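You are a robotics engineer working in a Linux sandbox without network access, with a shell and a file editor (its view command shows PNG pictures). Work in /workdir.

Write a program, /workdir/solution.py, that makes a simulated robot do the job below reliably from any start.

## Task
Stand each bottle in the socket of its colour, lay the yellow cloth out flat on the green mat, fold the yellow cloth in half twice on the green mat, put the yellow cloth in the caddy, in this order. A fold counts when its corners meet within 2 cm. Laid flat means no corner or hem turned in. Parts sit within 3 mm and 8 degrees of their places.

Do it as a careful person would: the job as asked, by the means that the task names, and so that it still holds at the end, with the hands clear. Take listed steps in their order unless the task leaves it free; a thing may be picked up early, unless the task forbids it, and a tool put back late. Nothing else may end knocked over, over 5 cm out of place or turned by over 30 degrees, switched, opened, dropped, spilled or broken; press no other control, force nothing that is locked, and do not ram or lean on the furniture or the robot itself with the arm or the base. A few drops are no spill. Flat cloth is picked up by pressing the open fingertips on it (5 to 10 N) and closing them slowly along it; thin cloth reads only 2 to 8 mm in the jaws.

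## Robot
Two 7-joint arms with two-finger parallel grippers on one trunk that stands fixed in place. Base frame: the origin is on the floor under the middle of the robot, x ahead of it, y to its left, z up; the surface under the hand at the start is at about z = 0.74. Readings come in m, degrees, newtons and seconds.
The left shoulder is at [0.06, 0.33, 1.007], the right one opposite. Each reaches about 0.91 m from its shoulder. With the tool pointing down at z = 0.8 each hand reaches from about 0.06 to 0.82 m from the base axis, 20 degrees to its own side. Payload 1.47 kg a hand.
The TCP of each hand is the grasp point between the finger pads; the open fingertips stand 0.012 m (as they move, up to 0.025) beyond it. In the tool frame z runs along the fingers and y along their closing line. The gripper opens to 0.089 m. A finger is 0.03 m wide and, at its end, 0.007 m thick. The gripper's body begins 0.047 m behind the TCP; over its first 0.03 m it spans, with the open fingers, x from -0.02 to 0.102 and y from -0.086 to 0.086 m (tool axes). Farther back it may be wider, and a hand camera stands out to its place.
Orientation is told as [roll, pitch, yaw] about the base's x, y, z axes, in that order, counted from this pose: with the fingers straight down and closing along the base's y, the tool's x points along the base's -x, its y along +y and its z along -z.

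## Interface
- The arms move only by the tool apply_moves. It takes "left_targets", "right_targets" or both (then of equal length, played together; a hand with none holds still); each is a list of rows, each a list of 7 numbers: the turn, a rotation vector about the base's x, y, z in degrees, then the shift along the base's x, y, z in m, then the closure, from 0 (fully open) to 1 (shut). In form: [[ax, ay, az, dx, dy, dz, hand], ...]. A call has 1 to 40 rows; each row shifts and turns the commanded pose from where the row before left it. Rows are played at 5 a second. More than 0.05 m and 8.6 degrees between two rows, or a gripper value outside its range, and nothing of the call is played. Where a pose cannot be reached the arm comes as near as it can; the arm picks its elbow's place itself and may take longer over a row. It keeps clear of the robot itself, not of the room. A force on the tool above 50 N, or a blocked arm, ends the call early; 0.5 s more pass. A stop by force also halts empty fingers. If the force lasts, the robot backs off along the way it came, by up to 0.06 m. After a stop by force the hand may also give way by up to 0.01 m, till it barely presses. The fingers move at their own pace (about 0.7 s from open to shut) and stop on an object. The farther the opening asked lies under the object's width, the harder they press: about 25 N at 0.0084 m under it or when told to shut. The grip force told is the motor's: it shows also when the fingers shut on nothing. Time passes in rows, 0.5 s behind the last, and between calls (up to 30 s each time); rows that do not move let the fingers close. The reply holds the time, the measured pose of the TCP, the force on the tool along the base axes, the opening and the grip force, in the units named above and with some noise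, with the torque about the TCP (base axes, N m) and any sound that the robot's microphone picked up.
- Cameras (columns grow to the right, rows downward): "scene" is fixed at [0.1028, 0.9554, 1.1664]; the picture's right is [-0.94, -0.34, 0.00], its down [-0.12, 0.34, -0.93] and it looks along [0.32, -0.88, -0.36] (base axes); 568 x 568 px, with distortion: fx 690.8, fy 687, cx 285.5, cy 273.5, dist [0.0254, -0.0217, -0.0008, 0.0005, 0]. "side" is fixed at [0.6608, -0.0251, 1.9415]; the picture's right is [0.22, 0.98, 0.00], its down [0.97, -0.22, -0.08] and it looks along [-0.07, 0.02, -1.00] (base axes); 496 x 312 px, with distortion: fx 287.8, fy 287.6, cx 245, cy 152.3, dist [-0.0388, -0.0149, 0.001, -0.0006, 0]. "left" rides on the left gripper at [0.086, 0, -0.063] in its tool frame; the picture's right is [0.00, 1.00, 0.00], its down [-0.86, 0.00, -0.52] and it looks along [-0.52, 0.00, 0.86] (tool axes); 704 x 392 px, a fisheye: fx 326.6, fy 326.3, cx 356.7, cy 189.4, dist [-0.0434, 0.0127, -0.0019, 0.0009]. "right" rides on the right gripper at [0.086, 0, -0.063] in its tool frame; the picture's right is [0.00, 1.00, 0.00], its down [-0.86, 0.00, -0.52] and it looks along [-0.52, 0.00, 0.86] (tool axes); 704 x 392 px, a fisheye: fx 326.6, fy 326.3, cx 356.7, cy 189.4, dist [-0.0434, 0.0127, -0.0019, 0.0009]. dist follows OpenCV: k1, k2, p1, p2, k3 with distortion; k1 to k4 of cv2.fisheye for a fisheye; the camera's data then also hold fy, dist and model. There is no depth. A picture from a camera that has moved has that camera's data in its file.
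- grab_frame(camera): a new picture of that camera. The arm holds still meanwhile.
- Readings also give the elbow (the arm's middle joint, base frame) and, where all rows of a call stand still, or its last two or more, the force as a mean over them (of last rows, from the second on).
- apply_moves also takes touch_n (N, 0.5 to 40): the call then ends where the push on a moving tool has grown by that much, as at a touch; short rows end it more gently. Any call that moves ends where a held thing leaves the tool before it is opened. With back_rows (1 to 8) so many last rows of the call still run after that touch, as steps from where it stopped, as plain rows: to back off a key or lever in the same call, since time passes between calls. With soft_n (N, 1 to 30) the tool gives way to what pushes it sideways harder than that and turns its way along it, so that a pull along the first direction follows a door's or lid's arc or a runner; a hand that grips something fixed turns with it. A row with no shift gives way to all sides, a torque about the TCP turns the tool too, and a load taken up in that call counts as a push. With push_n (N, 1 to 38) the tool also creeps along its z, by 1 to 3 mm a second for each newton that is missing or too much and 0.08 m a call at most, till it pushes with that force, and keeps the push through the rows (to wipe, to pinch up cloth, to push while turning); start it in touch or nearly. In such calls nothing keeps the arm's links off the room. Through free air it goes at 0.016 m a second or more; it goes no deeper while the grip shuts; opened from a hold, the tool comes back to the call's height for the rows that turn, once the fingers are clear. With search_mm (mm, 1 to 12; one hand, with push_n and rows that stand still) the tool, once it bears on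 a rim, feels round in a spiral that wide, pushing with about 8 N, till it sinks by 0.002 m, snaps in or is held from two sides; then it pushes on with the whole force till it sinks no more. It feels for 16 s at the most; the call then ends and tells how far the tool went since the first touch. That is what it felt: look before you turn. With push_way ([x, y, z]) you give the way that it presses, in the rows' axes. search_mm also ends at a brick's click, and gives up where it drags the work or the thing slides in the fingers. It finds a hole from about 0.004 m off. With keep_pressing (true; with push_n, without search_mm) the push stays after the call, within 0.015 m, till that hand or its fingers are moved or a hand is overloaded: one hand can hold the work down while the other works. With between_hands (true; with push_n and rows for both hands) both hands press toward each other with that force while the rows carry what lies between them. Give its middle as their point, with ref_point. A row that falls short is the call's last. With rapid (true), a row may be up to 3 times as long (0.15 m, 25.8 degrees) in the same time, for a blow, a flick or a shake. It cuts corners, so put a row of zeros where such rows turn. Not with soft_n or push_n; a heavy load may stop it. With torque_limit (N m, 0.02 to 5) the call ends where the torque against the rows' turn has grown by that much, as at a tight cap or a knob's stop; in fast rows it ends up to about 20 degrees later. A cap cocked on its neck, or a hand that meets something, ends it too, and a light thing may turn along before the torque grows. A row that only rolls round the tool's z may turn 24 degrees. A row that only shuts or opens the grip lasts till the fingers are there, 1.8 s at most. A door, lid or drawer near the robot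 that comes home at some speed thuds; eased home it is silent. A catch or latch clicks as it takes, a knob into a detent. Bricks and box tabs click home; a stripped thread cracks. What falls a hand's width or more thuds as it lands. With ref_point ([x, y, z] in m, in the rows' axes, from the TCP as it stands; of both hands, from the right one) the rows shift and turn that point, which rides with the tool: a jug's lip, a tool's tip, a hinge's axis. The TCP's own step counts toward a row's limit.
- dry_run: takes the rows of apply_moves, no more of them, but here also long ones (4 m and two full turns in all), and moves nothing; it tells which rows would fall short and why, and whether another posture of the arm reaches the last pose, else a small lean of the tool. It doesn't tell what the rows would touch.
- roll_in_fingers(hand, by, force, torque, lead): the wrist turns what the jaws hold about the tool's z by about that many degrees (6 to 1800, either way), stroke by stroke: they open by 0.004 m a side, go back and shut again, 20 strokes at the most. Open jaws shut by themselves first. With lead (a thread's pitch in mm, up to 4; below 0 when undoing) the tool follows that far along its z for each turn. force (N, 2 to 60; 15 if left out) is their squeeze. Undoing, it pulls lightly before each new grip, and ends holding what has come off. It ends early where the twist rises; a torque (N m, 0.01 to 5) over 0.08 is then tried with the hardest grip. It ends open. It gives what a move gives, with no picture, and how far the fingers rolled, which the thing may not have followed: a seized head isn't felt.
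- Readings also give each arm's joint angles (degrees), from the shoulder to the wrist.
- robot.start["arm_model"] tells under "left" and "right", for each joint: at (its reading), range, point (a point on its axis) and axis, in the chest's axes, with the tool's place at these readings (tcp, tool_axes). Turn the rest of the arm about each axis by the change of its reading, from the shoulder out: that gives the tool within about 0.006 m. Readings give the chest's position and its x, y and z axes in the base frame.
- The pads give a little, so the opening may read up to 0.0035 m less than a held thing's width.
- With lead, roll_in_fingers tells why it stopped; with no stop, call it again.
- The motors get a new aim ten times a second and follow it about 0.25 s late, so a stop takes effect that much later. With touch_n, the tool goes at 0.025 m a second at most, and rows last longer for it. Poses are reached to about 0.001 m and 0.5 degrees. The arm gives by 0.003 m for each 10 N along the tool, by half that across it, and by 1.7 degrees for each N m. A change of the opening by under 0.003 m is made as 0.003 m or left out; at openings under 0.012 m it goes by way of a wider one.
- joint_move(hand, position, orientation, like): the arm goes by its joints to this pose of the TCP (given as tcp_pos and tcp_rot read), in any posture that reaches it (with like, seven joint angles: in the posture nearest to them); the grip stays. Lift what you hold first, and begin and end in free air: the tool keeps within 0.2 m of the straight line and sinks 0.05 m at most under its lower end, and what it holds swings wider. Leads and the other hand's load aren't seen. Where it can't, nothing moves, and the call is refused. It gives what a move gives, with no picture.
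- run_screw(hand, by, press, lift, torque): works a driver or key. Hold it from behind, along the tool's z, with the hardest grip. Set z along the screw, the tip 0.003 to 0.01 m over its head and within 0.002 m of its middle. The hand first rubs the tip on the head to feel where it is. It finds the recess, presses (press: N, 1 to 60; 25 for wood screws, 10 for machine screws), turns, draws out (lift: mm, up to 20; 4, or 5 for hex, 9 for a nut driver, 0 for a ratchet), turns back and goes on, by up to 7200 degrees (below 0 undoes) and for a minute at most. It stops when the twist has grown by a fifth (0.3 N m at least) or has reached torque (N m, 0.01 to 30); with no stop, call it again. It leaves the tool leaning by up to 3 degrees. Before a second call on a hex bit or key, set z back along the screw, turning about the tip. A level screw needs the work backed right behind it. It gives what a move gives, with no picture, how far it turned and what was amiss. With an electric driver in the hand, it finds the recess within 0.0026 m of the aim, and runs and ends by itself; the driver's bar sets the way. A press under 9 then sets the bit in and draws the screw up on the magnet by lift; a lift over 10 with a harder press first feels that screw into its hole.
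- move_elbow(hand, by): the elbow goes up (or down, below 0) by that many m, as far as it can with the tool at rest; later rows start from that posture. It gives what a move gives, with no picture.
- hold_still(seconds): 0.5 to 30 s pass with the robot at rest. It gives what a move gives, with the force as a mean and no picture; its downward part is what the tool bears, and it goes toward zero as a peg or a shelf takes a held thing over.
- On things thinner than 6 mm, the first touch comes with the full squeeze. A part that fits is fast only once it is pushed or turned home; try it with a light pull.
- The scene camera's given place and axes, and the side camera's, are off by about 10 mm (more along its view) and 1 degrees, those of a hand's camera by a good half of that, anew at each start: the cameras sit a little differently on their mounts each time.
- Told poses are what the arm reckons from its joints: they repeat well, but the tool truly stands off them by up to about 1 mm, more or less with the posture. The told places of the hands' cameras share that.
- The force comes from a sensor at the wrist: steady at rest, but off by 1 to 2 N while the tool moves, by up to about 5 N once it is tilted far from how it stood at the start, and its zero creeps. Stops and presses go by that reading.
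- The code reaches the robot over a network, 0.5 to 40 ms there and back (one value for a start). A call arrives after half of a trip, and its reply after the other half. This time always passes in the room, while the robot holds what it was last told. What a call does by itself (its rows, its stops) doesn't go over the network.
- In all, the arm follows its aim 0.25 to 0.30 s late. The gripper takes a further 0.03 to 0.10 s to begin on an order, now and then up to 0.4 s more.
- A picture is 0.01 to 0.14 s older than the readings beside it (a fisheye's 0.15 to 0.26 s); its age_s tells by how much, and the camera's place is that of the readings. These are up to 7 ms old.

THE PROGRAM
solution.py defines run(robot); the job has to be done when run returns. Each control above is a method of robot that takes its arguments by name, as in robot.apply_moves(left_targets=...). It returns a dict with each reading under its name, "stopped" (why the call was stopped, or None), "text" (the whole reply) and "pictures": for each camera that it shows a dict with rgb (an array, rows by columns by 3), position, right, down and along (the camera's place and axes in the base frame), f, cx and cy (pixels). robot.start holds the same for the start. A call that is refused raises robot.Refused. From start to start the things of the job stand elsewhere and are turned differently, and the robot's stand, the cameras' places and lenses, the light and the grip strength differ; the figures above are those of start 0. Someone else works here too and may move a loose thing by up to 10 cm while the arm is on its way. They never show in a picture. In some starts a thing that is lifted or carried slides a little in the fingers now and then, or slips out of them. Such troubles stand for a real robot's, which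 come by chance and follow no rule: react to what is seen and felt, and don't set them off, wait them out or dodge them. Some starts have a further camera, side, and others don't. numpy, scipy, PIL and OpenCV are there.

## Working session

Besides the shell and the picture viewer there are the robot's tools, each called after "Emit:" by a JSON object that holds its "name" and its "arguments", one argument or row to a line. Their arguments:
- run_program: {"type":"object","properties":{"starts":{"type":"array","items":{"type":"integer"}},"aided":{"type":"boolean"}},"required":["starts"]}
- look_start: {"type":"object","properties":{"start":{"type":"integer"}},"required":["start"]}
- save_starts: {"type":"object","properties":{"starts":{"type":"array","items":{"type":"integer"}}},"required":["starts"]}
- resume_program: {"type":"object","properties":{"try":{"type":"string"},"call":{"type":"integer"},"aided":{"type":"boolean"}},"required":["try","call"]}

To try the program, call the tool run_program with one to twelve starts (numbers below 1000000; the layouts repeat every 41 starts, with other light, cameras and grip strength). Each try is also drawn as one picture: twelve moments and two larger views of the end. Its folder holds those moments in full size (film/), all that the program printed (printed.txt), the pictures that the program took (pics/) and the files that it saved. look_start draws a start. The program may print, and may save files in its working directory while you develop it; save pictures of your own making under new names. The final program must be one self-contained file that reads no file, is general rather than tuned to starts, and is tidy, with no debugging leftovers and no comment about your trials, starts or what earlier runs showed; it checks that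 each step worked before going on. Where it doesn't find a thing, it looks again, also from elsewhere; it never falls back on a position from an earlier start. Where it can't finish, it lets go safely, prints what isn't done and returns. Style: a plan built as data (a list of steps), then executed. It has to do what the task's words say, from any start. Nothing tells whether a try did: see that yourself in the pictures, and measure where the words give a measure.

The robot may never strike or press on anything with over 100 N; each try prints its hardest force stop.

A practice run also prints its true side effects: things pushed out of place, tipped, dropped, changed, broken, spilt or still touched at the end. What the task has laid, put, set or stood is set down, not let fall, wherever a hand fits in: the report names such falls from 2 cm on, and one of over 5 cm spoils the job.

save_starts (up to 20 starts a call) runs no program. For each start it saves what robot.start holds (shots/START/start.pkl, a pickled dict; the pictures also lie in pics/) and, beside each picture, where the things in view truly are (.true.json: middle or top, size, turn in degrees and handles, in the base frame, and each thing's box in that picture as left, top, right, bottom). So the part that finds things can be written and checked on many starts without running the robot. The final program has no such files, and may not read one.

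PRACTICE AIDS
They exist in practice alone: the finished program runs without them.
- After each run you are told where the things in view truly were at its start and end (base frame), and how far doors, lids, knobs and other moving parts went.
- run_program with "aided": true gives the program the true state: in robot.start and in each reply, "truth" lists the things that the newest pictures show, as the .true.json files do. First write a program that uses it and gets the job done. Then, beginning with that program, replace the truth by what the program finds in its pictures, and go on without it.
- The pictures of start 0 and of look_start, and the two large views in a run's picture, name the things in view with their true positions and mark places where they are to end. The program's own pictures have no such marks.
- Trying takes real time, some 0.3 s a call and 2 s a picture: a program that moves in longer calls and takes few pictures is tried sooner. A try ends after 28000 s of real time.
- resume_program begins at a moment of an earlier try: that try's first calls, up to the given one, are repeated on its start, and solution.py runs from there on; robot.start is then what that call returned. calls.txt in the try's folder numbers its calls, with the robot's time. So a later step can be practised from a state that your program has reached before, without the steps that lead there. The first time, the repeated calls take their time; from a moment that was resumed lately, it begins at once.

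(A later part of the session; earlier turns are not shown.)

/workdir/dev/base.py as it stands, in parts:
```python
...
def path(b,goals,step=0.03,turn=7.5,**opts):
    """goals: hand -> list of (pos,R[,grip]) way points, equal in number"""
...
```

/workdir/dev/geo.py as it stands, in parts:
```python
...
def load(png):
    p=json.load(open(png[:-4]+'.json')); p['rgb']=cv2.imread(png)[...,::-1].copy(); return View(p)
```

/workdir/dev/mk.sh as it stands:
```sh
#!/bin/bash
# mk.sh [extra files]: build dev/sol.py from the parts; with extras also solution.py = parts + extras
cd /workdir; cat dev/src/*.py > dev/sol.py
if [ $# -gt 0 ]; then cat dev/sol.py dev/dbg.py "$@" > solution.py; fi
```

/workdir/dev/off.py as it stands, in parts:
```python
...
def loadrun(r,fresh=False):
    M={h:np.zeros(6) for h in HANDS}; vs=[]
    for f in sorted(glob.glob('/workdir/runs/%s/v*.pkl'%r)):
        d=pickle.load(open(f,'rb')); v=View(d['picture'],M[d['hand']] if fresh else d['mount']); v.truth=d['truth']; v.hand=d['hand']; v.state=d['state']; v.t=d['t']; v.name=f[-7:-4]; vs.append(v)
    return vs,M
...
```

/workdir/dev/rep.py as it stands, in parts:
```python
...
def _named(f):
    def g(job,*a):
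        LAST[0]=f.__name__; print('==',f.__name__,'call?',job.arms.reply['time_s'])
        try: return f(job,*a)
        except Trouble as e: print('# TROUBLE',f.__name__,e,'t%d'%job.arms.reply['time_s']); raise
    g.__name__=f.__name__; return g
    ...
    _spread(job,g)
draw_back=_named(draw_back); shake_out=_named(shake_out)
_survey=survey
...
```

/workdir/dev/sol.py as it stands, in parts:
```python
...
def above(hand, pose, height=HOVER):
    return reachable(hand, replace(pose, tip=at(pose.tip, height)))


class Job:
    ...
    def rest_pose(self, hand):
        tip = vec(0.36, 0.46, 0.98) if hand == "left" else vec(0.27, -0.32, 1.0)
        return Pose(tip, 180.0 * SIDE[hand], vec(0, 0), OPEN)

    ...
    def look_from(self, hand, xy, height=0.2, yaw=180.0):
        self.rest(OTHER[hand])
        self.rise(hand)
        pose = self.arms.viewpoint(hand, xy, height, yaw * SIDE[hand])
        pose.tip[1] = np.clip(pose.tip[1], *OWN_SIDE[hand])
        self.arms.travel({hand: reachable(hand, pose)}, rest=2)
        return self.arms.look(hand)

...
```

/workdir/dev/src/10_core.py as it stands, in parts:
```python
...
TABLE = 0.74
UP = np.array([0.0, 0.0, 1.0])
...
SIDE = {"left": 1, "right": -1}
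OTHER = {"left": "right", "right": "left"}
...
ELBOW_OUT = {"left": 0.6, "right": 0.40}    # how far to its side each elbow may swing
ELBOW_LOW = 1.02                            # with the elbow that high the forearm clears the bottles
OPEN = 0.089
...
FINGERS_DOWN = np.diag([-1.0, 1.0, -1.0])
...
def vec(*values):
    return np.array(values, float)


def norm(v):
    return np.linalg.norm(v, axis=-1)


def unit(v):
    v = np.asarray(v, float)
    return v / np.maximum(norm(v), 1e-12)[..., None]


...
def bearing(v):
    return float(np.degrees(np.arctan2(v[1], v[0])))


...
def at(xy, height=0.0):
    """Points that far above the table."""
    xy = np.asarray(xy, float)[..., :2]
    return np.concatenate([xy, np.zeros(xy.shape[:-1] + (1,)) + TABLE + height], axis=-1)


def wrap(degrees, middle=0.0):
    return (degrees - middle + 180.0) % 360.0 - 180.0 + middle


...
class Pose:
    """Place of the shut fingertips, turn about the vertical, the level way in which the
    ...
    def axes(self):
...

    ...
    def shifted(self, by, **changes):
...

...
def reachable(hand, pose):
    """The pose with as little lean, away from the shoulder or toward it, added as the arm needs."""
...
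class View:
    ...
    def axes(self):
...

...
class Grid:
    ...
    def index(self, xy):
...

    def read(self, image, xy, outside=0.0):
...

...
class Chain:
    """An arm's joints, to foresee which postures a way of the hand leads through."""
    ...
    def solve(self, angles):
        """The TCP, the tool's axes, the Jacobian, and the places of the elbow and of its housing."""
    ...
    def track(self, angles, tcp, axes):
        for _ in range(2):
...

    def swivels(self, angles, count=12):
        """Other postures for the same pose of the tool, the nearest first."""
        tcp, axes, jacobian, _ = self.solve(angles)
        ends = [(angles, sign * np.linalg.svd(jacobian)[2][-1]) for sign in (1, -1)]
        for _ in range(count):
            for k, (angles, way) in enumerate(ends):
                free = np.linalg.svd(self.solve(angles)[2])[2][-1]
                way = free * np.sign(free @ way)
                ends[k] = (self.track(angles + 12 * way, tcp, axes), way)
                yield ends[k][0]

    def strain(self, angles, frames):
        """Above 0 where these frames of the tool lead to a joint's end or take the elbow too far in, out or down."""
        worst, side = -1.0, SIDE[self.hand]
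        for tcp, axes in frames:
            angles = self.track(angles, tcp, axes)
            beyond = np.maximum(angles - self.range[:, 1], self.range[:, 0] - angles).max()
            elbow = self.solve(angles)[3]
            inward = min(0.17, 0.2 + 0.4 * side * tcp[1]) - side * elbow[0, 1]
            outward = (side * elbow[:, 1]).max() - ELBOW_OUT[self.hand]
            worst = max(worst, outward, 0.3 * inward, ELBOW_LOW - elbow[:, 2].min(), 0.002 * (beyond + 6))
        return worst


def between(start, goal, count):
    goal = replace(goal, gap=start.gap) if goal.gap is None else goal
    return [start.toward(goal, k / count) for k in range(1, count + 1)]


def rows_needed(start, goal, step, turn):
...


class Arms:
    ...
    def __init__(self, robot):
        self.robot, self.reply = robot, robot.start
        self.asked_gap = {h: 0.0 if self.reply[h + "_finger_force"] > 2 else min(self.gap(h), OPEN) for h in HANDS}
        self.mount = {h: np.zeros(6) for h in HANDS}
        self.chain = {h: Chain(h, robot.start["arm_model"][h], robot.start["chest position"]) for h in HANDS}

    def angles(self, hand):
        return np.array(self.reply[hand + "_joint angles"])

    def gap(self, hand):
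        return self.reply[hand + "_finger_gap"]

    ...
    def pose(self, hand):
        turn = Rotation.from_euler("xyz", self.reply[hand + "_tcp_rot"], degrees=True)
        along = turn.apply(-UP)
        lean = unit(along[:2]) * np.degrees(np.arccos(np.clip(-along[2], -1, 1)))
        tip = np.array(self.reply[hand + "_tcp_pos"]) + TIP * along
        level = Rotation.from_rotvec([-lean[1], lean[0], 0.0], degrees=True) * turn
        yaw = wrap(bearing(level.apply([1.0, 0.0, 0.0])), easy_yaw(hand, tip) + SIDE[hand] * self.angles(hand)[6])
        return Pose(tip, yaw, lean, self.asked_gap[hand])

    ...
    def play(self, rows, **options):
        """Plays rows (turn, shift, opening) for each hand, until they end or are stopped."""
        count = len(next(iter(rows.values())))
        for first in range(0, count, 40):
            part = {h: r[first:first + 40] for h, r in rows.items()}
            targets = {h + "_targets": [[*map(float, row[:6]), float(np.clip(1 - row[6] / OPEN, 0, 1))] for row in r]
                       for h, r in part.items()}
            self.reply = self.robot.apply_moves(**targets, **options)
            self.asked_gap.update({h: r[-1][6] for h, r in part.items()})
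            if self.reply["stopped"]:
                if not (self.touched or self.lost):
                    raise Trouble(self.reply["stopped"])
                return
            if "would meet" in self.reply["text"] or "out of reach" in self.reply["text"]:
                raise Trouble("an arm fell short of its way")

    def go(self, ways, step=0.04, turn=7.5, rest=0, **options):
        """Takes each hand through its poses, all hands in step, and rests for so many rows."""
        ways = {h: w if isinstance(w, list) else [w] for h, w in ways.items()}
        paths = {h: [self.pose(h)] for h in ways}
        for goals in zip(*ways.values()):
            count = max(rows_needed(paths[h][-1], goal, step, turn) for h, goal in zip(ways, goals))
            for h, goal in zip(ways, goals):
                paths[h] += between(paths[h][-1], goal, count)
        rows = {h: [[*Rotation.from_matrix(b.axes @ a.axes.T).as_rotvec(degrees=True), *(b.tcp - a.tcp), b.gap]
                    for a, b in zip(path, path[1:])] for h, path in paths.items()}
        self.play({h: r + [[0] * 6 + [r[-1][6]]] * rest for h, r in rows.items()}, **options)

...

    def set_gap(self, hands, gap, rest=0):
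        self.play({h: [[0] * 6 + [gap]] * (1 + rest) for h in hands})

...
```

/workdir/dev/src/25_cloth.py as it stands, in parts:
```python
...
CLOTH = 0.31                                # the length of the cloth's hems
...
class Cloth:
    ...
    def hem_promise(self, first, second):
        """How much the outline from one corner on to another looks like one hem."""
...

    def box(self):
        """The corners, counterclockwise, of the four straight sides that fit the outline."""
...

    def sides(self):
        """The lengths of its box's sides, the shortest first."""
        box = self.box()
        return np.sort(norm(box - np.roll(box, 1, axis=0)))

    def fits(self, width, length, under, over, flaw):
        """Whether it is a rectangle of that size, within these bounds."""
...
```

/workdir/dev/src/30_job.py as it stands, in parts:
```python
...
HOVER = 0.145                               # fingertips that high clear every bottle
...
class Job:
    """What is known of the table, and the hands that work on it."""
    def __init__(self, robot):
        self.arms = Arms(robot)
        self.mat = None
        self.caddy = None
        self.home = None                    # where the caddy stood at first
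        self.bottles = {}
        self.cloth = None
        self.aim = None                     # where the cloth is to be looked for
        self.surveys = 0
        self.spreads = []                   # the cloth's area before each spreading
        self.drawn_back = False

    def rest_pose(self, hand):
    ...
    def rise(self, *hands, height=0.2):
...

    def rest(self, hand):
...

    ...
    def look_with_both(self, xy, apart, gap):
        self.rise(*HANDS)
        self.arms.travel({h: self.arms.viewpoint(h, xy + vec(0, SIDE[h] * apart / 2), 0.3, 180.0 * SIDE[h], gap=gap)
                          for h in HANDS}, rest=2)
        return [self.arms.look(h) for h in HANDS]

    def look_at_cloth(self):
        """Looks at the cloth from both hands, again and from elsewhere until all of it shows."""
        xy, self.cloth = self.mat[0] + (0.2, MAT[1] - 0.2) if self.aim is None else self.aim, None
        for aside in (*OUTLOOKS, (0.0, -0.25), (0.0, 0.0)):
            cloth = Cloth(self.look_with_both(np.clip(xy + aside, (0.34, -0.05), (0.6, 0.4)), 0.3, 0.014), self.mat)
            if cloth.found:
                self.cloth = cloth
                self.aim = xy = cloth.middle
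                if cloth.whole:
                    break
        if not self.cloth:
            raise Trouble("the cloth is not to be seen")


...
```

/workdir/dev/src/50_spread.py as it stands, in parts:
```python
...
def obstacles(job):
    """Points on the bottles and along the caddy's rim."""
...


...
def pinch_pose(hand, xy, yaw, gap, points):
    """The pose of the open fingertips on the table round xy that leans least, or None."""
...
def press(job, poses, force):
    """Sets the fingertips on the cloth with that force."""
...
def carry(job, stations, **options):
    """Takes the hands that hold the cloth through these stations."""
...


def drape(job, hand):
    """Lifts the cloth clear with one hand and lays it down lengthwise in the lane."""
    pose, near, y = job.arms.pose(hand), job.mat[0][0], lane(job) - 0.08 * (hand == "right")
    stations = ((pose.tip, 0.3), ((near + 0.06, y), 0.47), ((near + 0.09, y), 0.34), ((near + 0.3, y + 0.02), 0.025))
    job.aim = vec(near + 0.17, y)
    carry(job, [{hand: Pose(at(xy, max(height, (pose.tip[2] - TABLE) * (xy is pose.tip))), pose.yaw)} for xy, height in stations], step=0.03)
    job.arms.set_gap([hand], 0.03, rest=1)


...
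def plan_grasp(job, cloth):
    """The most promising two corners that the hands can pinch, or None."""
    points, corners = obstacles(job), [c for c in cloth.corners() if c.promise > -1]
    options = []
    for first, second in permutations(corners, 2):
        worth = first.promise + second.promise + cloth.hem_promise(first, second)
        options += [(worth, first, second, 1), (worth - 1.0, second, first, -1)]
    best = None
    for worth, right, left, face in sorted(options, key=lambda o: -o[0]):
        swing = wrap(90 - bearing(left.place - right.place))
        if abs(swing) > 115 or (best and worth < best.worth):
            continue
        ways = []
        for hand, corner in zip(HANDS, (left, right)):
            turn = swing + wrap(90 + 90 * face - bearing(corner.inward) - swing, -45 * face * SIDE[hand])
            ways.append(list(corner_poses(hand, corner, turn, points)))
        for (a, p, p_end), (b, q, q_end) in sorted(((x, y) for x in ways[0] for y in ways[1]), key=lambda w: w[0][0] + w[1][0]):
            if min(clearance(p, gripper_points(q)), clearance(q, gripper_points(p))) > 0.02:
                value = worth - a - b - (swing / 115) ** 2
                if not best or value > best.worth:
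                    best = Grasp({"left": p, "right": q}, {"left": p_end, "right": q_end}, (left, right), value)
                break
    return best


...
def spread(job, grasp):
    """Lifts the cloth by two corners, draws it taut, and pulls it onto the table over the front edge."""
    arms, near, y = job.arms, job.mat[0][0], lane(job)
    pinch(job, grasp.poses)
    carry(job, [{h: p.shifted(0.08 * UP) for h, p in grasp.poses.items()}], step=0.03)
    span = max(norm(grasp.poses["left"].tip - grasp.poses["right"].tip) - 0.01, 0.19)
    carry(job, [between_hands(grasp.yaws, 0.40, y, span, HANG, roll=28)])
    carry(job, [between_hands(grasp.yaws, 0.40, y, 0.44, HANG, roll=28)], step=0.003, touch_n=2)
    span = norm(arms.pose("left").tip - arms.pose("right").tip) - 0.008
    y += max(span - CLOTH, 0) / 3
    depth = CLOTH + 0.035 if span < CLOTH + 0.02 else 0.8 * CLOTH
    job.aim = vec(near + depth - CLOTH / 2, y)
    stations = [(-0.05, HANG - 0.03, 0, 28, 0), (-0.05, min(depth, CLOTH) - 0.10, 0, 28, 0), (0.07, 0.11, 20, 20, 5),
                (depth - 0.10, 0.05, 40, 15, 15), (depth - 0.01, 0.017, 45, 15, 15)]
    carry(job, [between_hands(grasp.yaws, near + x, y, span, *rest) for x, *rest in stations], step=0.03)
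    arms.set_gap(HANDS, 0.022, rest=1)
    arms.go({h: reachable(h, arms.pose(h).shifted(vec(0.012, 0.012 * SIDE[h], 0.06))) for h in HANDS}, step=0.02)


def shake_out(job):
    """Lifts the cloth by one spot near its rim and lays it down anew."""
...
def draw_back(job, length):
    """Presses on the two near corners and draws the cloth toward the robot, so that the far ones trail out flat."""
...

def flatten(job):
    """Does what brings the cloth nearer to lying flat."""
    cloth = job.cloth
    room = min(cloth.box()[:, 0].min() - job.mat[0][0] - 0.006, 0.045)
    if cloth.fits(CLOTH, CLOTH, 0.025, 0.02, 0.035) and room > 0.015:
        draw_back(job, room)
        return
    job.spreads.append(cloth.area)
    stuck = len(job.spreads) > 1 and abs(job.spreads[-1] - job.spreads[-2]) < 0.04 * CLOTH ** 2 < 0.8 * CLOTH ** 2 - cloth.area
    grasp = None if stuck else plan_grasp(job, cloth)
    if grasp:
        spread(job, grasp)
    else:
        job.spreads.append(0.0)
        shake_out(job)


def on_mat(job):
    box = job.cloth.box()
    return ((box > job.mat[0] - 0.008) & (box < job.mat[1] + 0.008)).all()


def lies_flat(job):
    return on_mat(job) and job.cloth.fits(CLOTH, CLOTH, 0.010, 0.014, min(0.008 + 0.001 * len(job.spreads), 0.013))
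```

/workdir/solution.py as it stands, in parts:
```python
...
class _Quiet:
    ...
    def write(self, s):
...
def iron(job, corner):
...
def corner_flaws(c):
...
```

View /workdir/dev/m1.png

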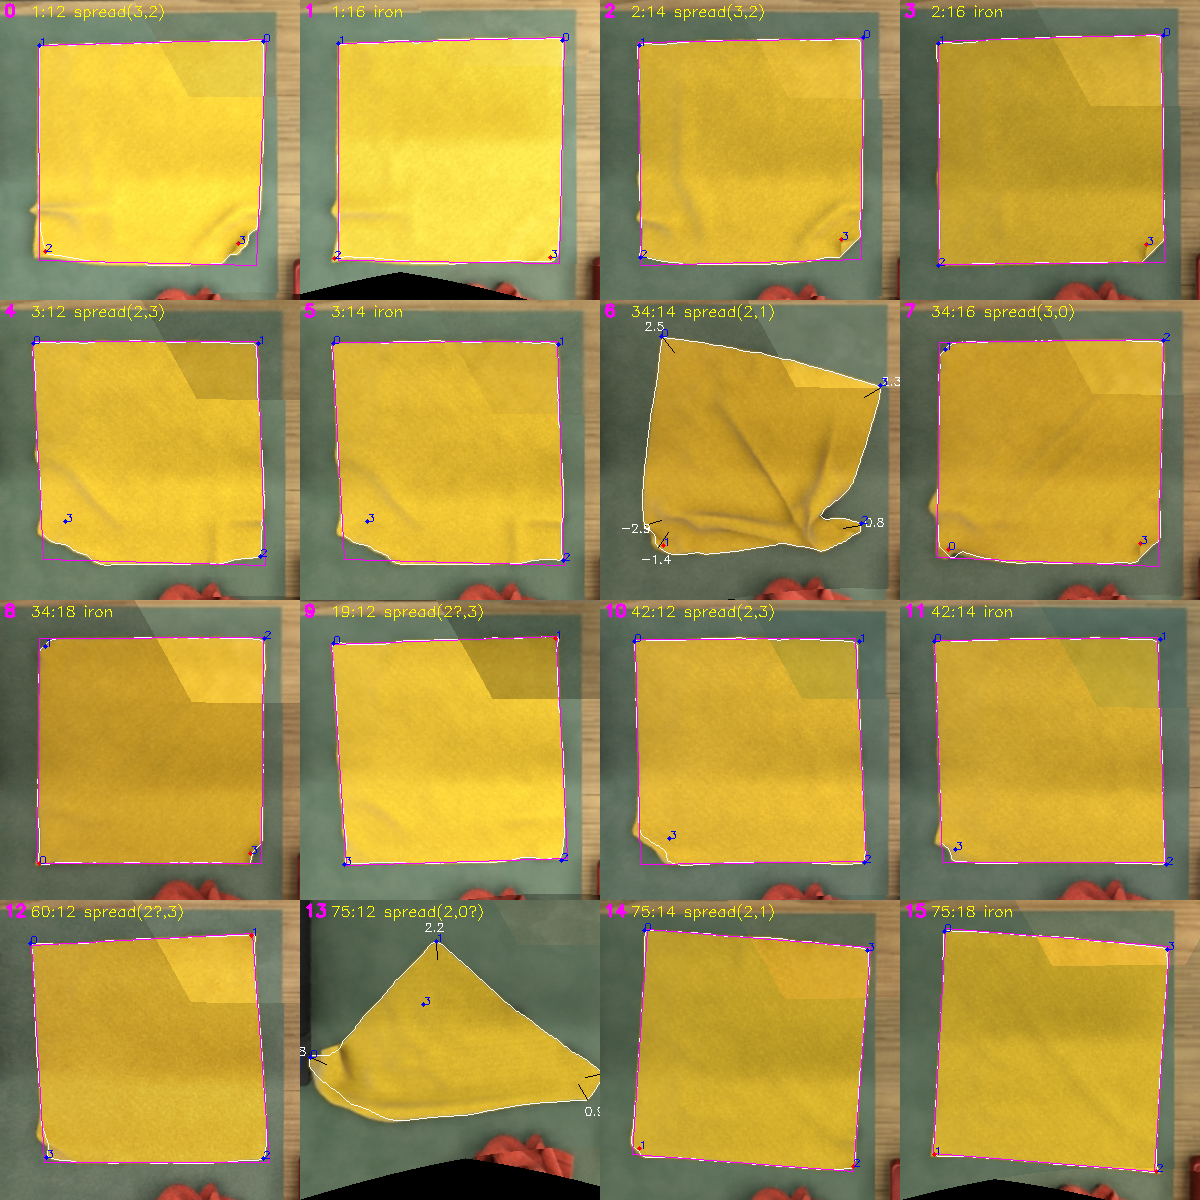

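```bash
cd /workdir; python3 - <<'E'
p='dev/src/10_core.py'; s=open(p).read()
a=s.index('    def strain(self, angles, frames):'); b=s.index('def between(start')
s=s[:a]+'''    def strains(self, angles, path):
        """For each pose: above 0 where a joint comes to its end, or the elbow too far in, out or down."""
        side = SIDE[self.hand]
        for pose in path:
            angles = self.track(angles, pose.tcp, pose.axes)
            beyond = np.maximum(angles - self.range[:, 1], self.range[:, 0] - angles).max()
            elbow = self.solve(angles)[3]
            inward = min(0.17, 0.2 + 0.4 * side * pose.tcp[1]) - side * elbow[0, 1]
            outward = (side * elbow[:, 1]).max() - ELBOW_OUT[self.hand]
            yield max(outward, 0.3 * inward, ELBOW_LOW - elbow[:, 2].min(), 0.002 * (beyond + 6))

    def best_posture(self, angles, path):
        """The posture from which the arm gets farthest along the path unstrained (None: this one), and how far."""
        def rate(angles):
            worst = np.maximum.accumulate(list(self.strains(angles, path)))
            return int((worst <= 0).sum()), -worst[min((worst <= 0).sum() + 2, len(path) - 1)]

        best, rating = None, rate(angles)
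        if rating[0] < len(path):
            rating = (rating[0], rating[1] + 0.005)
            for other in self.swivels(angles):
                rating, best = max((rating, best), (rate(other), other), key=lambda option: option[0])
                if rating > (len(path), 0.015):
                    break
        return best, rating[0]


'''+s[b:]
a=s.index('    def go(self, ways'); b=s.index('    def set_gap(')
s=s[:a]+'''    def paths(self, ways, step, turn):
        """The poses, row by row and all hands in step, from where the hands are through their ways."""
        ways = {h: w if isinstance(w, list) else [w] for h, w in ways.items()}
        paths = {h: [self.pose(h)] for h in ways}
        for goals in zip(*ways.values()):
            count = max(rows_needed(paths[h][-1], goal, step, turn) for h, goal in zip(ways, goals))
            for h, goal in zip(ways, goals):
                paths[h] += between(paths[h][-1], goal, count)
        return paths

    def follow(self, paths, rest=0, **options):
        rows = {h: [[*Rotation.from_matrix(b.axes @ a.axes.T).as_rotvec(degrees=True), *(b.tcp - a.tcp), b.gap]
                    for a, b in zip(path, path[1:])] for h, path in paths.items()}
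        self.play({h: r + [[0] * 6 + [r[-1][6]]] * rest for h, r in rows.items()}, **options)

    def go(self, ways, step=0.04, turn=7.5, **options):
        """Takes each hand through its poses, and rests for so many rows."""
        self.follow(self.paths(ways, step, turn), **options)

    def tuck(self, hand, way):
        """In free air: swings the elbow to where it stays tucked in along that way. Tells for how many rows it does."""
        posture, count = self.chain[hand].best_posture(self.angles(hand), self.paths({hand: way}, 0.05, 12)[hand][1:])
        if posture is not None:
            self.reply = self.robot.joint_move(hand=hand, position=self.reply[hand + "_tcp_pos"],
                                               orientation=self.reply[hand + "_tcp_rot"], like=posture.tolist())
        return count

    def travel(self, ways, rest=0):
        """go, for empty hands in free air: in as many legs as it takes to keep the elbows tucked in."""
        paths = self.paths(ways, 0.04, 7.5)
        while len(next(iter(paths.values()))) > 1:
            count = max(min(self.tuck(hand, path[1:]) for hand, path in paths.items()), 3)
            last = count + 1 >= len(next(iter(paths.values())))
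            self.follow({h: path[:count + 1] for h, path in paths.items()}, rest=rest * last)
            paths = {h: path[count:] for h, path in paths.items()}

'''+s[b:]
open(p,'w').write(s)

p='dev/src/30_job.py'; s=open(p).read()
s=s.replace("xy + vec(0, SIDE[h] * apart / 2), 0.3, 180.0","xy + vec(0, SIDE[h] * apart / 2), 0.32, 180.0").replace("(0.6, 0.4)), 0.3, 0.014)","(0.6, 0.4)), 0.34, 0.014)")
s=s.replace('''        self.drawn_back = False
''','''        self.laid_by = []                   # where the hands let go of it after the last one
        self.touch_ups = 0                  # how often it has been smoothed since
''')
open(p,'w').write(s)

p='dev/src/25_cloth.py'; s=open(p).read()
s=s.replace('''    def sides(self):''','''    def corner_flaws(self):
        """The corners of its box, each with how far the cloth stays off it."""
        return [(corner, norm(self.outline - corner).min()) for corner in self.box()]

    def sides(self):''')
open(p,'w').write(s)

p='dev/src/50_spread.py'; s=open(p).read()
s=s.replace('''    stations = ((pose.tip, 0.3), ((near + 0.06, y), 0.47), ((near + 0.09, y), 0.34), ((near + 0.3, y + 0.02), 0.025))
    job.aim = vec(near + 0.17, y)
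    carry(job, [{hand: Pose(at(xy, max(height, (pose.tip[2] - TABLE) * (xy is pose.tip))), pose.yaw)} for xy, height in stations], step=0.03)
''','''    tips = (at(pose.tip, max(pose.tip[2] - TABLE, 0.3)), at((near + 0.06, y), 0.47), at((near + 0.09, y), 0.34),
            at((near + 0.3, y + 0.02), 0.025))
    job.aim, job.laid_by = vec(near + 0.17, y), []
    carry(job, [{hand: Pose(tip, pose.yaw)} for tip in tips], step=0.03)
''')
s=s.replace('''        worth = first.promise + second.promise + cloth.hem_promise(first, second)
''','''        held = [any(norm(corner.place - xy) < 0.07 for xy in job.laid_by) for corner in (first, second)]
        worth = first.promise + second.promise + cloth.hem_promise(first, second) - 4 * all(held)
''')
s=s.replace('''    carry(job, [{h: p.shifted(0.08 * UP) for h, p in grasp.poses.items()}], step=0.03)
    span = max(norm(grasp.poses["left"].tip - grasp.poses["right"].tip) - 0.01, 0.19)
''','''    hem = grasp.poses["left"].tip - grasp.poses["right"].tip
    eased = {h: arms.pose(h).shifted(-0.015 * SIDE[h] * unit(hem)) for h in HANDS}
    carry(job, [{h: p.shifted(lift * UP) for h, p in eased.items()} for lift in (0.02, 0.08)], step=0.03)
    span = np.clip(norm(hem) - 0.04, 0.19, 0.3)
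''')
s=s.replace('''    arms.set_gap(HANDS, 0.022, rest=1)
    arms.go({h: reachable(h, arms.pose(h).shifted(vec(0.012''','''    job.laid_by = [arms.pose(h).tip[:2] for h in HANDS]
    arms.set_gap(HANDS, 0.022, rest=1)
    arms.go({h: reachable(h, arms.pose(h).shifted(vec(0.012''')
a=s.index('def flatten(job):'); b=s.index('def on_mat(job)')
s=s[:a]+'''def iron(job, corner, flaw):
    """Holds the cloth down with one fingertip while the other one, as the hand opens, strokes a corner out."""
    arms, inward, points = job.arms, unit(job.cloth.middle - corner), obstacles(job)
    stroke = min(2 * flaw + 0.028, 0.072)
    holding, yaws = corner + (stroke + 0.014) * inward, bearing(inward) + np.arange(-630, 631, 180)
    ends = ((hand, pinch_pose(hand, holding - (0.012 + stroke) / 2 * inward, yaw, 0.012 + stroke, points))
            for hand in HANDS for yaw in sorted(yaws, key=lambda y: abs(y - arms.pose(hand).yaw)))
    hand, end = next(((h, p) for h, p in ends if p), ("left", None))
    job.rest(OTHER[hand])
    job.rise(hand, height=HOVER)
    press(job, {hand: end and end.shifted(np.append(stroke / 2 * inward, 0), gap=0.012)}, 6)
    rows = [[0, 0, 0, *(-0.002 * inward), 0, gap] for gap in np.arange(0.016, end.gap + 0.001, 0.004)]
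    arms.play({hand: rows}, push_n=6, push_way=[0, 0, -1])


def flatten(job):
    """Does what brings the cloth nearer to lying flat."""
    cloth = job.cloth
    if cloth.fits(CLOTH, CLOTH, 0.025, 0.02, 0.045) and job.touch_ups < 3:
        job.touch_ups += 1
        flawed = [(corner, flaw) for corner, flaw in cloth.corner_flaws() if flaw > 0.007]
        room = min(cloth.box()[:, 0].min() - job.mat[0][0] - 0.006, 0.045)
        if room > 0.015 and job.touch_ups == 1:
            draw_back(job, room)
        else:
            for corner, flaw in flawed:
                iron(job, corner, flaw)
        return
    if cloth.area > 0.93 * CLOTH ** 2:
        job.laid_by = []
    job.touch_ups = 0
    job.spreads.append(cloth.area)
    stuck = len(job.spreads) > 3 and max(job.spreads[-3:]) < min(job.spreads[-4] + 0.03 * CLOTH ** 2, 0.93 * CLOTH ** 2)
    grasp = None if stuck else plan_grasp(job, cloth)
    if grasp:
        spread(job, grasp)
    else:
        job.spreads += [0.0] * 3
        shake_out(job)


'''+s[b:]
s=s.replace('''    return on_mat(job) and job.cloth.fits(CLOTH, CLOTH, 0.010, 0.014, min(0.008 + 0.001 * len(job.spreads), 0.013))''',
'''    """The more has been tried, the less is asked of the corners' tips."""
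    flaw = 0.008 + 0.001 * job.touch_ups + min(0.001 * len(job.spreads), 0.005)
    return on_mat(job) and job.cloth.fits(CLOTH, CLOTH, 0.010, 0.014, flaw)''')
open(p,'w').write(s)

p='dev/rep.py'; s=open(p).read()
s=s.replace("draw_back=_named(draw_back);","draw_back=_named(draw_back); iron=_named(iron);")
s=s.replace("except Trouble as e: print('# TROUBLE',f.__name__,e,","except Trouble as e: print('# TROUBLE',f.__name__,str(e)[:70],")
open(p,'w').write(s)
E
cat > dev/u7.py <<'E'
# cloth only: the bottles stay where they are
def bottles_stand(job): return len(job.bottles)==6
def has_room(job): return True
PLAN=tuple(replace(s,tries=n) for s,n in zip(PLAN,(0,0,7,1,1)))
CORNER_DEPTH=(0.016,0.024,0.032)[VAR%3]
E
dev/mk.sh dev/rep.py dev/u7.py; python3 -m py_compile solution.py
cat > dev/mock.py <<'E'
# a kinematic stand-in for the robot, to try the ways of the hands without the simulator
import sys,pickle,glob; sys.path.insert(0,'/workdir/dev')
from off import *
class Mock:
    class Refused(Exception): pass
    def __init__(self,state=None):
        self.start=pickle.load(open(sorted(glob.glob('/workdir/shots/*/start.pkl'))[0],'rb'))
        if state: self.start={**self.start,**state}
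        self.s={k:v for k,v in self.start.items()}; self.ch={h:Chain(h,self.start['arm_model'][h],self.start['chest position']) for h in HANDS}
        self.q={h:np.array(self.start[h+'_joint angles']) for h in HANDS}; self.out=0; self.calls=0; self.tucks=0; self.rows=0
        for h in HANDS: self.put(h)
    def put(self,h):
        tcp,ax,_,el=self.ch[h].solve(self.q[h]); self.s[h+'_tcp_pos']=tcp.tolist(); self.s[h+'_tcp_rot']=Rotation.from_matrix(ax@FINGERS_DOWN).as_euler('xyz',degrees=True).tolist(); self.s[h+'_joint angles']=self.q[h].tolist()
        if h=='right': self.out=max(self.out,-el[:,1].min())
    def apply_moves(self,**k):
        self.calls+=1
        for h in HANDS:
            for r in k.get(h+'_targets',[]):
                assert norm(np.array(r[3:6]))<=0.05 and norm(np.array(r[:3]))<=8.6,r
                tcp,ax=self.ch[h].solve(self.q[h])[:2]; tcp=tcp+r[3:6]; ax=Rotation.from_rotvec(r[:3],degrees=True).as_matrix()@ax
                for _ in range(2): self.q[h]=self.ch[h].track(self.q[h],tcp,ax)
                self.put(h); self.s[h+'_finger_gap']=max((1-r[6])*OPEN,0.002); self.rows+=1
        self.s['stopped']=None; self.s['text']=''; return dict(self.s)
    def joint_move(self,hand,position,orientation,like):
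        self.tucks+=1; self.q[hand]=np.array(like); self.put(hand); return dict(self.s)
E
cat > dev/c5.py <<'E'
from mock import *
vs,M=loadrun('042_start19'); r=Mock(vs[11].state); job=Job(r); t=time.time()
job.rest('right'); print(r.out,r.calls,r.tucks,r.rows,time.time()-t, job.arms.pose('right'))
job.arms.look=lambda h:None
job.look_with_both(vec(0.45,0.2),0.34,0.014); print(r.out,r.calls,r.tucks,r.rows,time.time()-t)
job.rest('right'); print(r.out,r.calls,r.tucks,r.rows,time.time()-t)
E
cd dev; python3 c5.py
```

```text
0.4815617420316585 4 4 11 0.5255780220031738 Pose(tip=array([ 0.2704, -0.3201,  1.0004]), yaw=np.float64(-539.9797333301876), lean=array([ 0.0166, -0.0078]), gap=0.089)
0.4815617420316585 21 9 113 7.49838924407959
0.4815617420316585 25 12 123 7.876267194747925
```

```bash
cd /workdir/dev; cat > c5.py <<'E'
from mock import *
vs,M=loadrun('042_start19'); r=Mock(vs[11].state); job=Job(r); t=time.time()
A=job.arms; ch=A.chain['right']; print(ch.range)
print(A.angles('right'), A.pose('right'), ch.solve(A.angles('right'))[3])
path=A.paths({'right':job.rest_pose('right')},0.04,7.5)['right'][1:]
print(np.array(list(ch.strains(A.angles('right'),path))).round(2))
for q in ch.swivels(A.angles('right'),24): print(q.round(), ch.solve(q)[3].round(2).tolist(), np.array(list(ch.strains(q,path))).round(2))
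E
python3 c5.py; grep "tuck right" ../runs/042_start19/log.txt | cut -c1-200
```

```text
[[-175.  175.]
 [-116.  118.]
 [-175.  175.]
 [  -3.  181.]
 [-175.  175.]
 [ -95.  178.]
 [-175.  175.]]
[-78.5   4.3 136.6 109.4 -24.1  63.6  66.5] Pose(tip=array([0.4052, 0.0614, 1.0394]), yaw=np.float64(-179.71943803566163), lean=array([22.0002,  0.0127]), gap=0.0137) [[ 0.0921 -0.307   1.3021]
 [ 0.1727 -0.357   1.2973]]
[-0.    0.03  0.07  0.1   0.13  0.16  0.18  0.2   0.22  0.23  0.24]
[-70.   5. 128. 109. -25.  64.  67.] [[0.1, -0.31, 1.3], [0.18, -0.36, 1.3]] [-0.    0.04  0.07  0.1   0.13  0.16  0.18  0.2   0.22  0.23  0.24]
[-87.   4. 145. 109. -23.  63.  66.] [[0.09, -0.31, 1.3], [0.17, -0.36, 1.3]] [-0.01  0.03  0.06  0.1   0.13  0.15  0.18  0.2   0.22  0.23  0.23]
[-61.   6. 121. 109. -27.  65.  68.] [[0.1, -0.31, 1.3], [0.18, -0.36, 1.29]] [0.   0.04 0.07 0.1  0.13 0.16 0.18 0.2  0.22 0.23 0.24]
[-96.   3. 153. 110. -22.  63.  65.] [[0.09, -0.3, 1.3], [0.17, -0.35, 1.3]] [-0.01  0.02  0.06  0.09  0.12  0.15  0.17  0.19  0.21  0.22  0.23]
[-53.   8. 113. 109. -29.  66.  70.] [[0.11, -0.32, 1.3], [0.19, -0.36, 1.29]] [0.01 0.04 0.07 0.1  0.13 0.16 0.18 0.2  0.21 0.23 0.23]
[-104.    3.  161.  110.  -22.   63.   65.] [[0.08, -0.3, 1.3], [0.16, -0.35, 1.3]] [-0.01  0.02  0.05  0.08  0.11  0.14  0.16  0.18  0.2   0.21  0.22]
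[-45.  12. 107. 109. -33.  67.  73.] [[0.13, -0.33, 1.3], [0.21, -0.37, 1.28]] [0.01 0.04 0.07 0.1  0.13 0.16 0.18 0.2  0.21 0.22 0.23]
[-113.    3.  170.  110.  -21.   63.   65.] [[0.08, -0.3, 1.3], [0.16, -0.35, 1.3]] [0.   0.02 0.05 0.08 0.1  0.13 0.15 0.17 0.19 0.2  0.2 ]
[-38.  17. 104. 108. -39.  70.  76.] [[0.15, -0.34, 1.29], [0.23, -0.37, 1.26]] [0.01 0.04 0.07 0.1  0.13 0.15 0.18 0.2  0.21 0.22 0.23]
[-122.    3.  178.  110.  -21.   63.   64.] [[0.08, -0.3, 1.3], [0.16, -0.35, 1.3]] [0.02 0.01 0.04 0.07 0.09 0.12 0.14 0.16 0.17 0.18 0.19]
[-33.  23. 103. 107. -45.  75.  80.] [[0.18, -0.34, 1.28], [0.26, -0.37, 1.24]] [0.01 0.04 0.07 0.1  0.13 0.15 0.17 0.19 0.21 0.22 0.23]
[-130.    3.  186.  110.  -20.   62.   64.] [[0.08, -0.3, 1.3], [0.16, -0.35, 1.3]] [0.03 0.03 0.03 0.06 0.08 0.1  0.12 0.14 0.15 0.16 0.17]
[-29.  30. 104. 107. -51.  79.  84.] [[0.2, -0.35, 1.27], [0.28, -0.37, 1.22]] [0.   0.04 0.07 0.09 0.12 0.15 0.17 0.19 0.2  0.22 0.22]
[-139.    3.  195.  110.  -20.   62.   63.] [[0.08, -0.3, 1.3], [0.16, -0.35, 1.3]] [0.05 0.04 0.04 0.05 0.07 0.09 0.11 0.12 0.13 0.14 0.14]
[-26.  37. 105. 106. -58.  85.  87.] [[0.23, -0.36, 1.25], [0.31, -0.37, 1.19]] [-0.    0.03  0.06  0.09  0.12  0.14  0.17  0.19  0.2   0.21  0.22]
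[-147.    3.  203.  110.  -19.   62.   63.] [[0.07, -0.3, 1.3], [0.15, -0.35, 1.3]] [0.06 0.06 0.05 0.05 0.06 0.07 0.09 0.1  0.11 0.12 0.12]
[-22.  44. 108. 105. -63.  91.  90.] [[0.26, -0.36, 1.23], [0.33, -0.36, 1.17]] [-0.01  0.02  0.06  0.09  0.11  0.14  0.16  0.18  0.2   0.21  0.22]
[-156.    4.  211.  110.  -18.   62.   62.] [[0.07, -0.29, 1.3], [0.15, -0.35, 1.31]] [0.08 0.07 0.07 0.06 0.05 0.06 0.07 0.08 0.09 0.1  0.1 ]
[-19.  51. 110. 105. -69.  97.  92.] [[0.28, -0.35, 1.21], [0.34, -0.34, 1.14]] [-0.01  0.02  0.05  0.08  0.11  0.13  0.15  0.17  0.19  0.2   0.21]
[-165.    4.  220.  110.  -17.   62.   62.] [[0.07, -0.29, 1.3], [0.15, -0.35, 1.31]] [0.1  0.09 0.08 0.07 0.06 0.05 0.05 0.06 0.07 0.07 0.07]
[-16.  58. 113. 104. -75. 104.  94.] [[0.3, -0.35, 1.18], [0.36, -0.32, 1.11]] [-0.02  0.01  0.04  0.07  0.09  0.12  0.14  0.16  0.18  0.19  0.2 ]
[-173.    5.  228.  110.  -16.   61.   61.] [[0.07, -0.29, 1.3], [0.14, -0.34, 1.31]] [0.11 0.1  0.09 0.08 0.07 0.06 0.05 0.05 0.05 0.05 0.05]
[-12.  64. 117. 104. -80. 110.  95.] [[0.32, -0.34, 1.16], [0.36, -0.3, 1.08]] [-0.03 -0.    0.03  0.05  0.08  0.1   0.12  0.14  0.16  0.17  0.19]
[-182.    6.  236.  110.  -15.   61.   60.] [[0.06, -0.29, 1.3], [0.14, -0.34, 1.31]] [0.12 0.11 0.1  0.09 0.08 0.07 0.06 0.05 0.04 0.04 0.04]
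[ -8.  71. 120. 104. -86. 117.  96.] [[0.33, -0.32, 1.13], [0.37, -0.28, 1.05]] [-0.02 -0.02  0.01  0.03  0.06  0.08  0.1   0.12  0.14  0.15  0.17]
[-190.    8.  243.  110.  -12.   61.   58.] [[0.05, -0.28, 1.3], [0.13, -0.34, 1.31]] [0.13 0.12 0.1  0.09 0.08 0.07 0.06 0.05 0.04 0.04 0.03]
[ -4.  77. 124. 104. -91. 124.  96.] [[0.34, -0.31, 1.1], [0.36, -0.26, 1.03]] [0.   0.01 0.02 0.03 0.04 0.05 0.07 0.09 0.11 0.13 0.14]
[-198.   11.  250.  110.   -8.   60.   55.] [[0.04, -0.27, 1.3], [0.11, -0.33, 1.31]] [0.14 0.12 0.11 0.1  0.09 0.08 0.07 0.06 0.05 0.04 0.03]
[ -0.  82. 128. 104. -97. 130.  96.] [[0.35, -0.29, 1.08], [0.36, -0.23, 1.01]] [0.02 0.03 0.04 0.05 0.06 0.07 0.08 0.08 0.09 0.1  0.11]
[-205.   15.  254.  110.   -3.   60.   51.] [[0.02, -0.26, 1.29], [0.09, -0.32, 1.32]] [0.14 0.12 0.11 0.1  0.09 0.08 0.07 0.06 0.05 0.04 0.03]
[   4.   87.  133.  104. -103.  136.   94.] [[0.35, -0.27, 1.06], [0.35, -0.21, 0.99]] [0.04 0.05 0.06 0.07 0.08 0.08 0.09 0.09 0.1  0.1  0.11]
[-210.   21.  256.  110.    5.   60.   46.] [[0.01, -0.24, 1.29], [0.07, -0.3, 1.32]] [0.15 0.13 0.11 0.1  0.09 0.08 0.07 0.06 0.05 0.04 0.03]
[   9.   92.  137.  105. -110.  142.   93.] [[0.35, -0.25, 1.04], [0.33, -0.18, 0.97]] [0.06 0.07 0.07 0.08 0.09 0.09 0.09 0.1  0.1  0.1  0.11]
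[-213.   27.  257.  110.   12.   61.   41.] [[-0.01, -0.22, 1.27], [0.04, -0.28, 1.32]] [0.15 0.13 0.12 0.11 0.1  0.08 0.07 0.06 0.06 0.05 0.04]
[  13.   96.  142.  105. -117.  147.   90.] [[0.34, -0.23, 1.02], [0.32, -0.16, 0.96]] [0.07 0.08 0.08 0.09 0.09 0.09 0.09 0.1  0.1  0.1  0.11]
[-217.   33.  256.  110.   20.   62.   35.] [[-0.03, -0.2, 1.26], [0.02, -0.26, 1.31]] [0.16 0.14 0.12 0.11 0.1  0.09 0.08 0.07 0.06 0.05 0.05]
[  18.  100.  146.  106. -125.  152.   86.] [[0.33, -0.21, 1.0], [0.3, -0.14, 0.95]] [0.08 0.09 0.09 0.09 0.08 0.08 0.08 0.09 0.1  0.1  0.11]
[-220.   40.  255.  109.   27.   65.   30.] [[-0.04, -0.18, 1.24], [-0.0, -0.24, 1.3]] [0.16 0.14 0.13 0.12 0.11 0.1  0.09 0.08 0.07 0.06 0.06]
[  22.  102.  149.  107. -133.  155.   81.] [[0.32, -0.19, 0.99], [0.28, -0.12, 0.94]] [0.09 0.09 0.09 0.09 0.08 0.07 0.09 0.1  0.11 0.13 0.14]
[-222.   46.  254.  108.   35.   68.   25.] [[-0.05, -0.16, 1.22], [-0.03, -0.22, 1.29]] [0.16 0.15 0.13 0.12 0.11 0.1  0.09 0.08 0.07 0.06 0.07]
[  26.  105.  152.  108. -142.  158.   76.] [[0.31, -0.18, 0.98], [0.27, -0.11, 0.93]] [0.09 0.1  0.1  0.09 0.08 0.08 0.07 0.09 0.1  0.11 0.13]
[-225.   53.  252.  108.   42.   72.   20.] [[-0.06, -0.14, 1.2], [-0.04, -0.19, 1.27]] [0.16 0.15 0.14 0.13 0.12 0.11 0.1  0.09 0.08 0.07 0.08]
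[  30.  107.  155.  109. -151.  161.   70.] [[0.3, -0.16, 0.97], [0.25, -0.1, 0.93]] [0.1  0.1  0.1  0.09 0.09 0.08 0.07 0.08 0.09 0.11 0.12]
[-228.   60.  249.  107.   48.   77.   16.] [[-0.06, -0.12, 1.17], [-0.06, -0.17, 1.25]] [0.15 0.14 0.14 0.13 0.12 0.11 0.1  0.09 0.08 0.09 0.09]
[  33.  108.  158.  110. -160.  162.   64.] [[0.29, -0.15, 0.96], [0.24, -0.09, 0.93]] [0.1  0.1  0.1  0.1  0.09 0.09 0.08 0.08 0.09 0.1  0.11]
[-232.   66.  246.  106.   55.   82.   13.] [[-0.06, -0.1, 1.14], [-0.07, -0.15, 1.22]] [0.15 0.14 0.13 0.13 0.12 0.11 0.1  0.1  0.1  0.1  0.1 ]
[  37.  110.  160.  110. -169.  163.   57.] [[0.28, -0.14, 0.95], [0.22, -0.08, 0.92]] [0.1  0.1  0.1  0.1  0.1  0.09 0.08 0.07 0.08 0.09 0.1 ]
[-235.   73.  243.  105.   61.   88.   10.] [[-0.06, -0.08, 1.12], [-0.08, -0.12, 1.2]] [0.14 0.14 0.13 0.13 0.12 0.11 0.11 0.11 0.11 0.11 0.12]
   . tuck right [-34.0, -34.0, 57.0, 137.0, 6.0, 62.0, 85.0] [-43.0, -43.0, 63.0, 137.0, 18.0, 64.0, 76.0] [[-0.04, -0.17, 1.24], [-0.03, -0.24, 1.29]] t12.8 r1 
   . tuck right [-1.0, -40.0, 24.0, 157.0, 24.0, 40.0, -15.0] [-23.0, -50.0, 43.0, 155.0, 46.0, 51.0, -31.0] [[-0.11, -0.22, 1.22], [-0.1, -0.3, 1.27]] t17.6 r1 
   . tuck right [-40.0, -64.0, 25.0, 148.0, 22.0, 94.0, -27.0] [-15.0, -57.0, 11.0, 149.0, 9.0, 88.0, -9.0] [[-0.15, -0.26, 1.21], [-0.16, -0.36, 1.23]] t41.0 r3 
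   . tuck right [-38.0, -28.0, 77.0, 110.0, 15.0, 60.0, 36.0] [24.0, -3.0, 29.0, 110.0, -18.0, 60.0, 59.0] [[0.08, -0.3, 1.3], [0.15, -0.35, 1.31]] t47.6 r2 
   . tuck right [-104.0, -67.0, 115.0, 70.0, 59.0, 76.0, -30.0] [-127.0, -49.0, 162.0, 74.0, 16.0, 60.0, -12.0] [[0.23, -0.14, 1.16], [0.29, -0.21, 1.19]] t86.6 r2 
   . tuck right [-122.0, -45.0, 148.0, 58.0, 22.0, 82.0, -14.0] [-127.0, -43.0, 158.0, 58.0, 15.0, 81.0, -11.0] [[0.22, -0.15, 1.19], [0.27, -0.23, 1.21]] t90.6 r1 
   . tuck right [-78.0, 4.0, 137.0, 109.0, -24.0, 64.0, 66.0] [-110.0, 3.0, 167.0, 110.0, -22.0, 63.0, 65.0] [[0.08, -0.3, 1.3], [0.16, -0.35, 1.3]] t95.5 r1 
   . tuck right [-110.0, 45.0, 157.0, 140.0, -24.0, 77.0, 56.0] [-132.0, 41.0, 172.0, 142.0, -12.0, 72.0, 44.0] [[-0.04, -0.45, 1.26], [0.03, -0.52, 1.25]] t99.7 r1 
   . tuck right [-128.0, 49.0, 164.0, 145.0, -16.0, 79.0, 43.0] [-139.0, 48.0, 171.0, 145.0, -10.0, 77.0, 37.0] [[-0.07, -0.46, 1.24], [-0.02, -0.53, 1.23]] t102.7 r1 
```

```bash
cd /workdir; python3 - <<'E'
p='dev/src/10_core.py'; s=open(p).read()
a=s.index('    def swivels(self'); b=s.index('    def strains(self')
s=s[:a]+'''    def swivels(self, start):
        """Other postures for the same pose of the tool, that the joints reach with the tool hardly stirring."""
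        tcp, axes = self.solve(start)[:2]
        mirrored = self.track(wrap(start * vec(1, -1, 1, 1, 1, 1, 1) + vec(180, 0, 180, 0, 0, 0, 0)), tcp, axes)
        ends = [(angles, sign * np.linalg.svd(self.solve(angles)[2])[2][-1]) for angles in (start, mirrored) for sign in (1, -1)]
        for _ in range(24):
            for k, (angles, way) in enumerate(ends):
                free = np.linalg.svd(self.solve(angles)[2])[2][-1]
                way = free * np.sign(free @ way)
                ends[k] = angles, _ = self.track(angles + 12 * way, tcp, axes), way
                if all(norm(self.solve(start + t * (angles - start))[0] - tcp) < 0.04 for t in (0.25, 0.5, 0.75)):
                    yield angles

'''+s[b:]
open(p,'w').write(s)
E
dev/mk.sh; cd dev; cat > c5.py <<'E'
from mock import *
vs,M=loadrun('042_start19'); r=Mock(vs[11].state); job=Job(r); t=time.time()
job.rest('right'); print(r.out,r.calls,r.tucks,r.rows,time.time()-t, job.arms.pose('right'))
job.arms.look=lambda h:None
rng=np.random.default_rng(int(sys.argv[1]))
for k in range(25):
    r.out=0; c0,t0,t=r.calls,r.tucks,time.time(); kind=rng.integers(4)
    if kind==0: job.look_with_both(vec(rng.uniform(0.34,0.6),rng.uniform(0,0.35)),0.34,0.014)
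    elif kind==1: job.look_from('right',vec(rng.uniform(0.38,0.55),rng.uniform(-0.25,0)),yaw=rng.choice([70,160,250]))
    elif kind==2: job.rest('right')
    else:
        job.rise('right'); p=pinch_pose('right',vec(rng.uniform(0.28,0.65),rng.uniform(0.0,0.25)),rng.uniform(-260,30),0.04,np.zeros((0,3)))
        if p: job.arms.travel({'right':[above('right',p),p]})
    print(kind,'out %.2f'%r.out,r.calls-c0,r.tucks-t0,'%.1fs'%(time.time()-t),r.q['right'].round(),r.q['left'].round())
E
python3 c5.py 1
```

```text
0.3968328477093984 2 2 11 0.36925315856933594 Pose(tip=array([ 0.2704, -0.3201,  1.0004]), yaw=np.float64(-179.97980216288582), lean=array([ 0.0145, -0.0094]), gap=0.089)
1 out 0.40 2 0 0.0s [-12. -15.  24. 139.  16.  33. -20.] [-14. -30.  -7. 138.  -4.  71. -20.]
3 out 0.40 1 0 0.1s [ 20.  38.  36. 108. -31.  44. -87.] [-14. -30.  -7. 138.  -4.  71. -20.]
3 out 0.31 2 0 0.2s [ 46.  39.   7.  96.  -6.  45. 127.] [-14. -30.  -7. 138.  -4.  71. -20.]
3 out 0.32 2 0 0.1s [ 16.  44.  35.  98. -32.  49. -85.] [-14. -30.  -7. 138.  -4.  71. -20.]
3 out 0.32 2 0 0.1s [ 40.  33.  14. 108. -12.  40. 102.] [-14. -30.  -7. 138.  -4.  71. -20.]
1 out 0.40 2 1 0.2s [ -0. -42.  23. 158.  24.  41. -15.] [-14. -30.  -7. 138.  -4.  71. -20.]
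0 out 0.38 1 0 0.0s [-19. -30.  58. 118.  13.  62.  34.] [ -8. -47.   4. 143.   5.  62.  -6.]
3 out 0.00 0 0 0.0s [-19. -30.  58. 118.  13.  62.  34.] [ -8. -47.   4. 143.   5.  62.  -6.]
1 out 0.40 2 0 0.0s [ -1. -40.  19. 158.  22.  40. -18.] [-14. -30.  -8. 138.  -4.  71. -20.]
1 out 0.39 1 0 0.0s [-51. -29.  73. 127.   6.  62.  86.] [-14. -30.  -8. 138.  -4.  71. -20.]
1 out 0.37 1 0 0.0s [-17. -15.  45. 137.  14.  33.  -2.] [-14. -30.  -8. 138.  -4.  71. -20.]
3 out 0.36 1 0 0.0s [ 17.  40.  49. 115. -42.  45.  38.] [-14. -30.  -8. 138.  -4.  71. -20.]
3 out 0.30 2 0 0.0s [ 10.  57.  64. 106. -60.  60. -67.] [-14. -30.  -8. 138.  -4.  71. -20.]
0 out 0.31 2 0 0.1s [ 11.  11.  57.  94. -31.  73.  74.] [-13. -42. -11. 140.   1.  61. -23.]
2 out 0.40 2 2 0.2s [-10. -56.   8. 149.   7.  87.  -6.] [-13. -42. -11. 140.   1.  61. -23.]
2 out 0.00 0 0 0.0s [-10. -56.   8. 149.   7.  87.  -6.] [-13. -42. -11. 140.   1.  61. -23.]
2 out 0.00 0 0 0.0s [-10. -56.   8. 149.   7.  87.  -6.] [-13. -42. -11. 140.   1.  61. -23.]
2 out 0.00 0 0 0.0s [-10. -56.   8. 149.   7.  87.  -6.] [-13. -42. -11. 140.   1.  61. -23.]
2 out 0.00 0 0 0.0s [-10. -56.   8. 149.   7.  87.  -6.] [-13. -42. -11. 140.   1.  61. -23.]
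3 out 0.38 1 1 0.1s [ 27.  51.  46.  93. -43.  55. -30.] [-13. -42. -11. 140.   1.  61. -23.]
3 out 0.34 2 0 0.0s [  3.  59.  49.  81. -47.  61. -92.] [-13. -42. -11. 140.   1.  61. -23.]
1 out 0.39 3 1 0.2s [  -9.  -10.   35.  129.   32.   61. -100.] [-14. -30.  -8. 138.  -4.  71. -20.]
2 out 0.38 1 0 0.0s [-35. -62.  22. 148.  20.  92. -24.] [-14. -30.  -8. 138.  -4.  71. -20.]
3 out 0.38 1 1 0.3s [ 24.  69.  34.  50. -34.  69.  52.] [-14. -30.  -8. 138.  -4.  71. -20.]
3 out 0.26 2 1 0.3s [ 26.  65.  41.  61. -41.  67. -97.] [-14. -30.  -8. 138.  -4.  71. -20.]
```

```bash
cd /workdir/dev; for s in 2 3 4 5 6 7 8 9; do python3 c5.py $s | awk '$2=="out" && $3>0.41' ; done; cd ..; dev/mk.sh dev/rep.py dev/u7.py
```

```text
2 out 0.46 4 4 0.5s [-185.   56.  185.  149.    4.   87.   -3.] [-14. -30.  -8. 138.  -4.  71. -20.]
0 out 0.45 3 3 0.4s [-159.   14.  185.  120.  -10.   55.   30.] [ -5. -20.  21. 124.   1.  54.  16.]
0 out 0.44 3 3 0.3s [-95.  -1. 157. 101. -20.  68.  68.] [-11. -48. -11. 143.  -1.  64. -19.]
```

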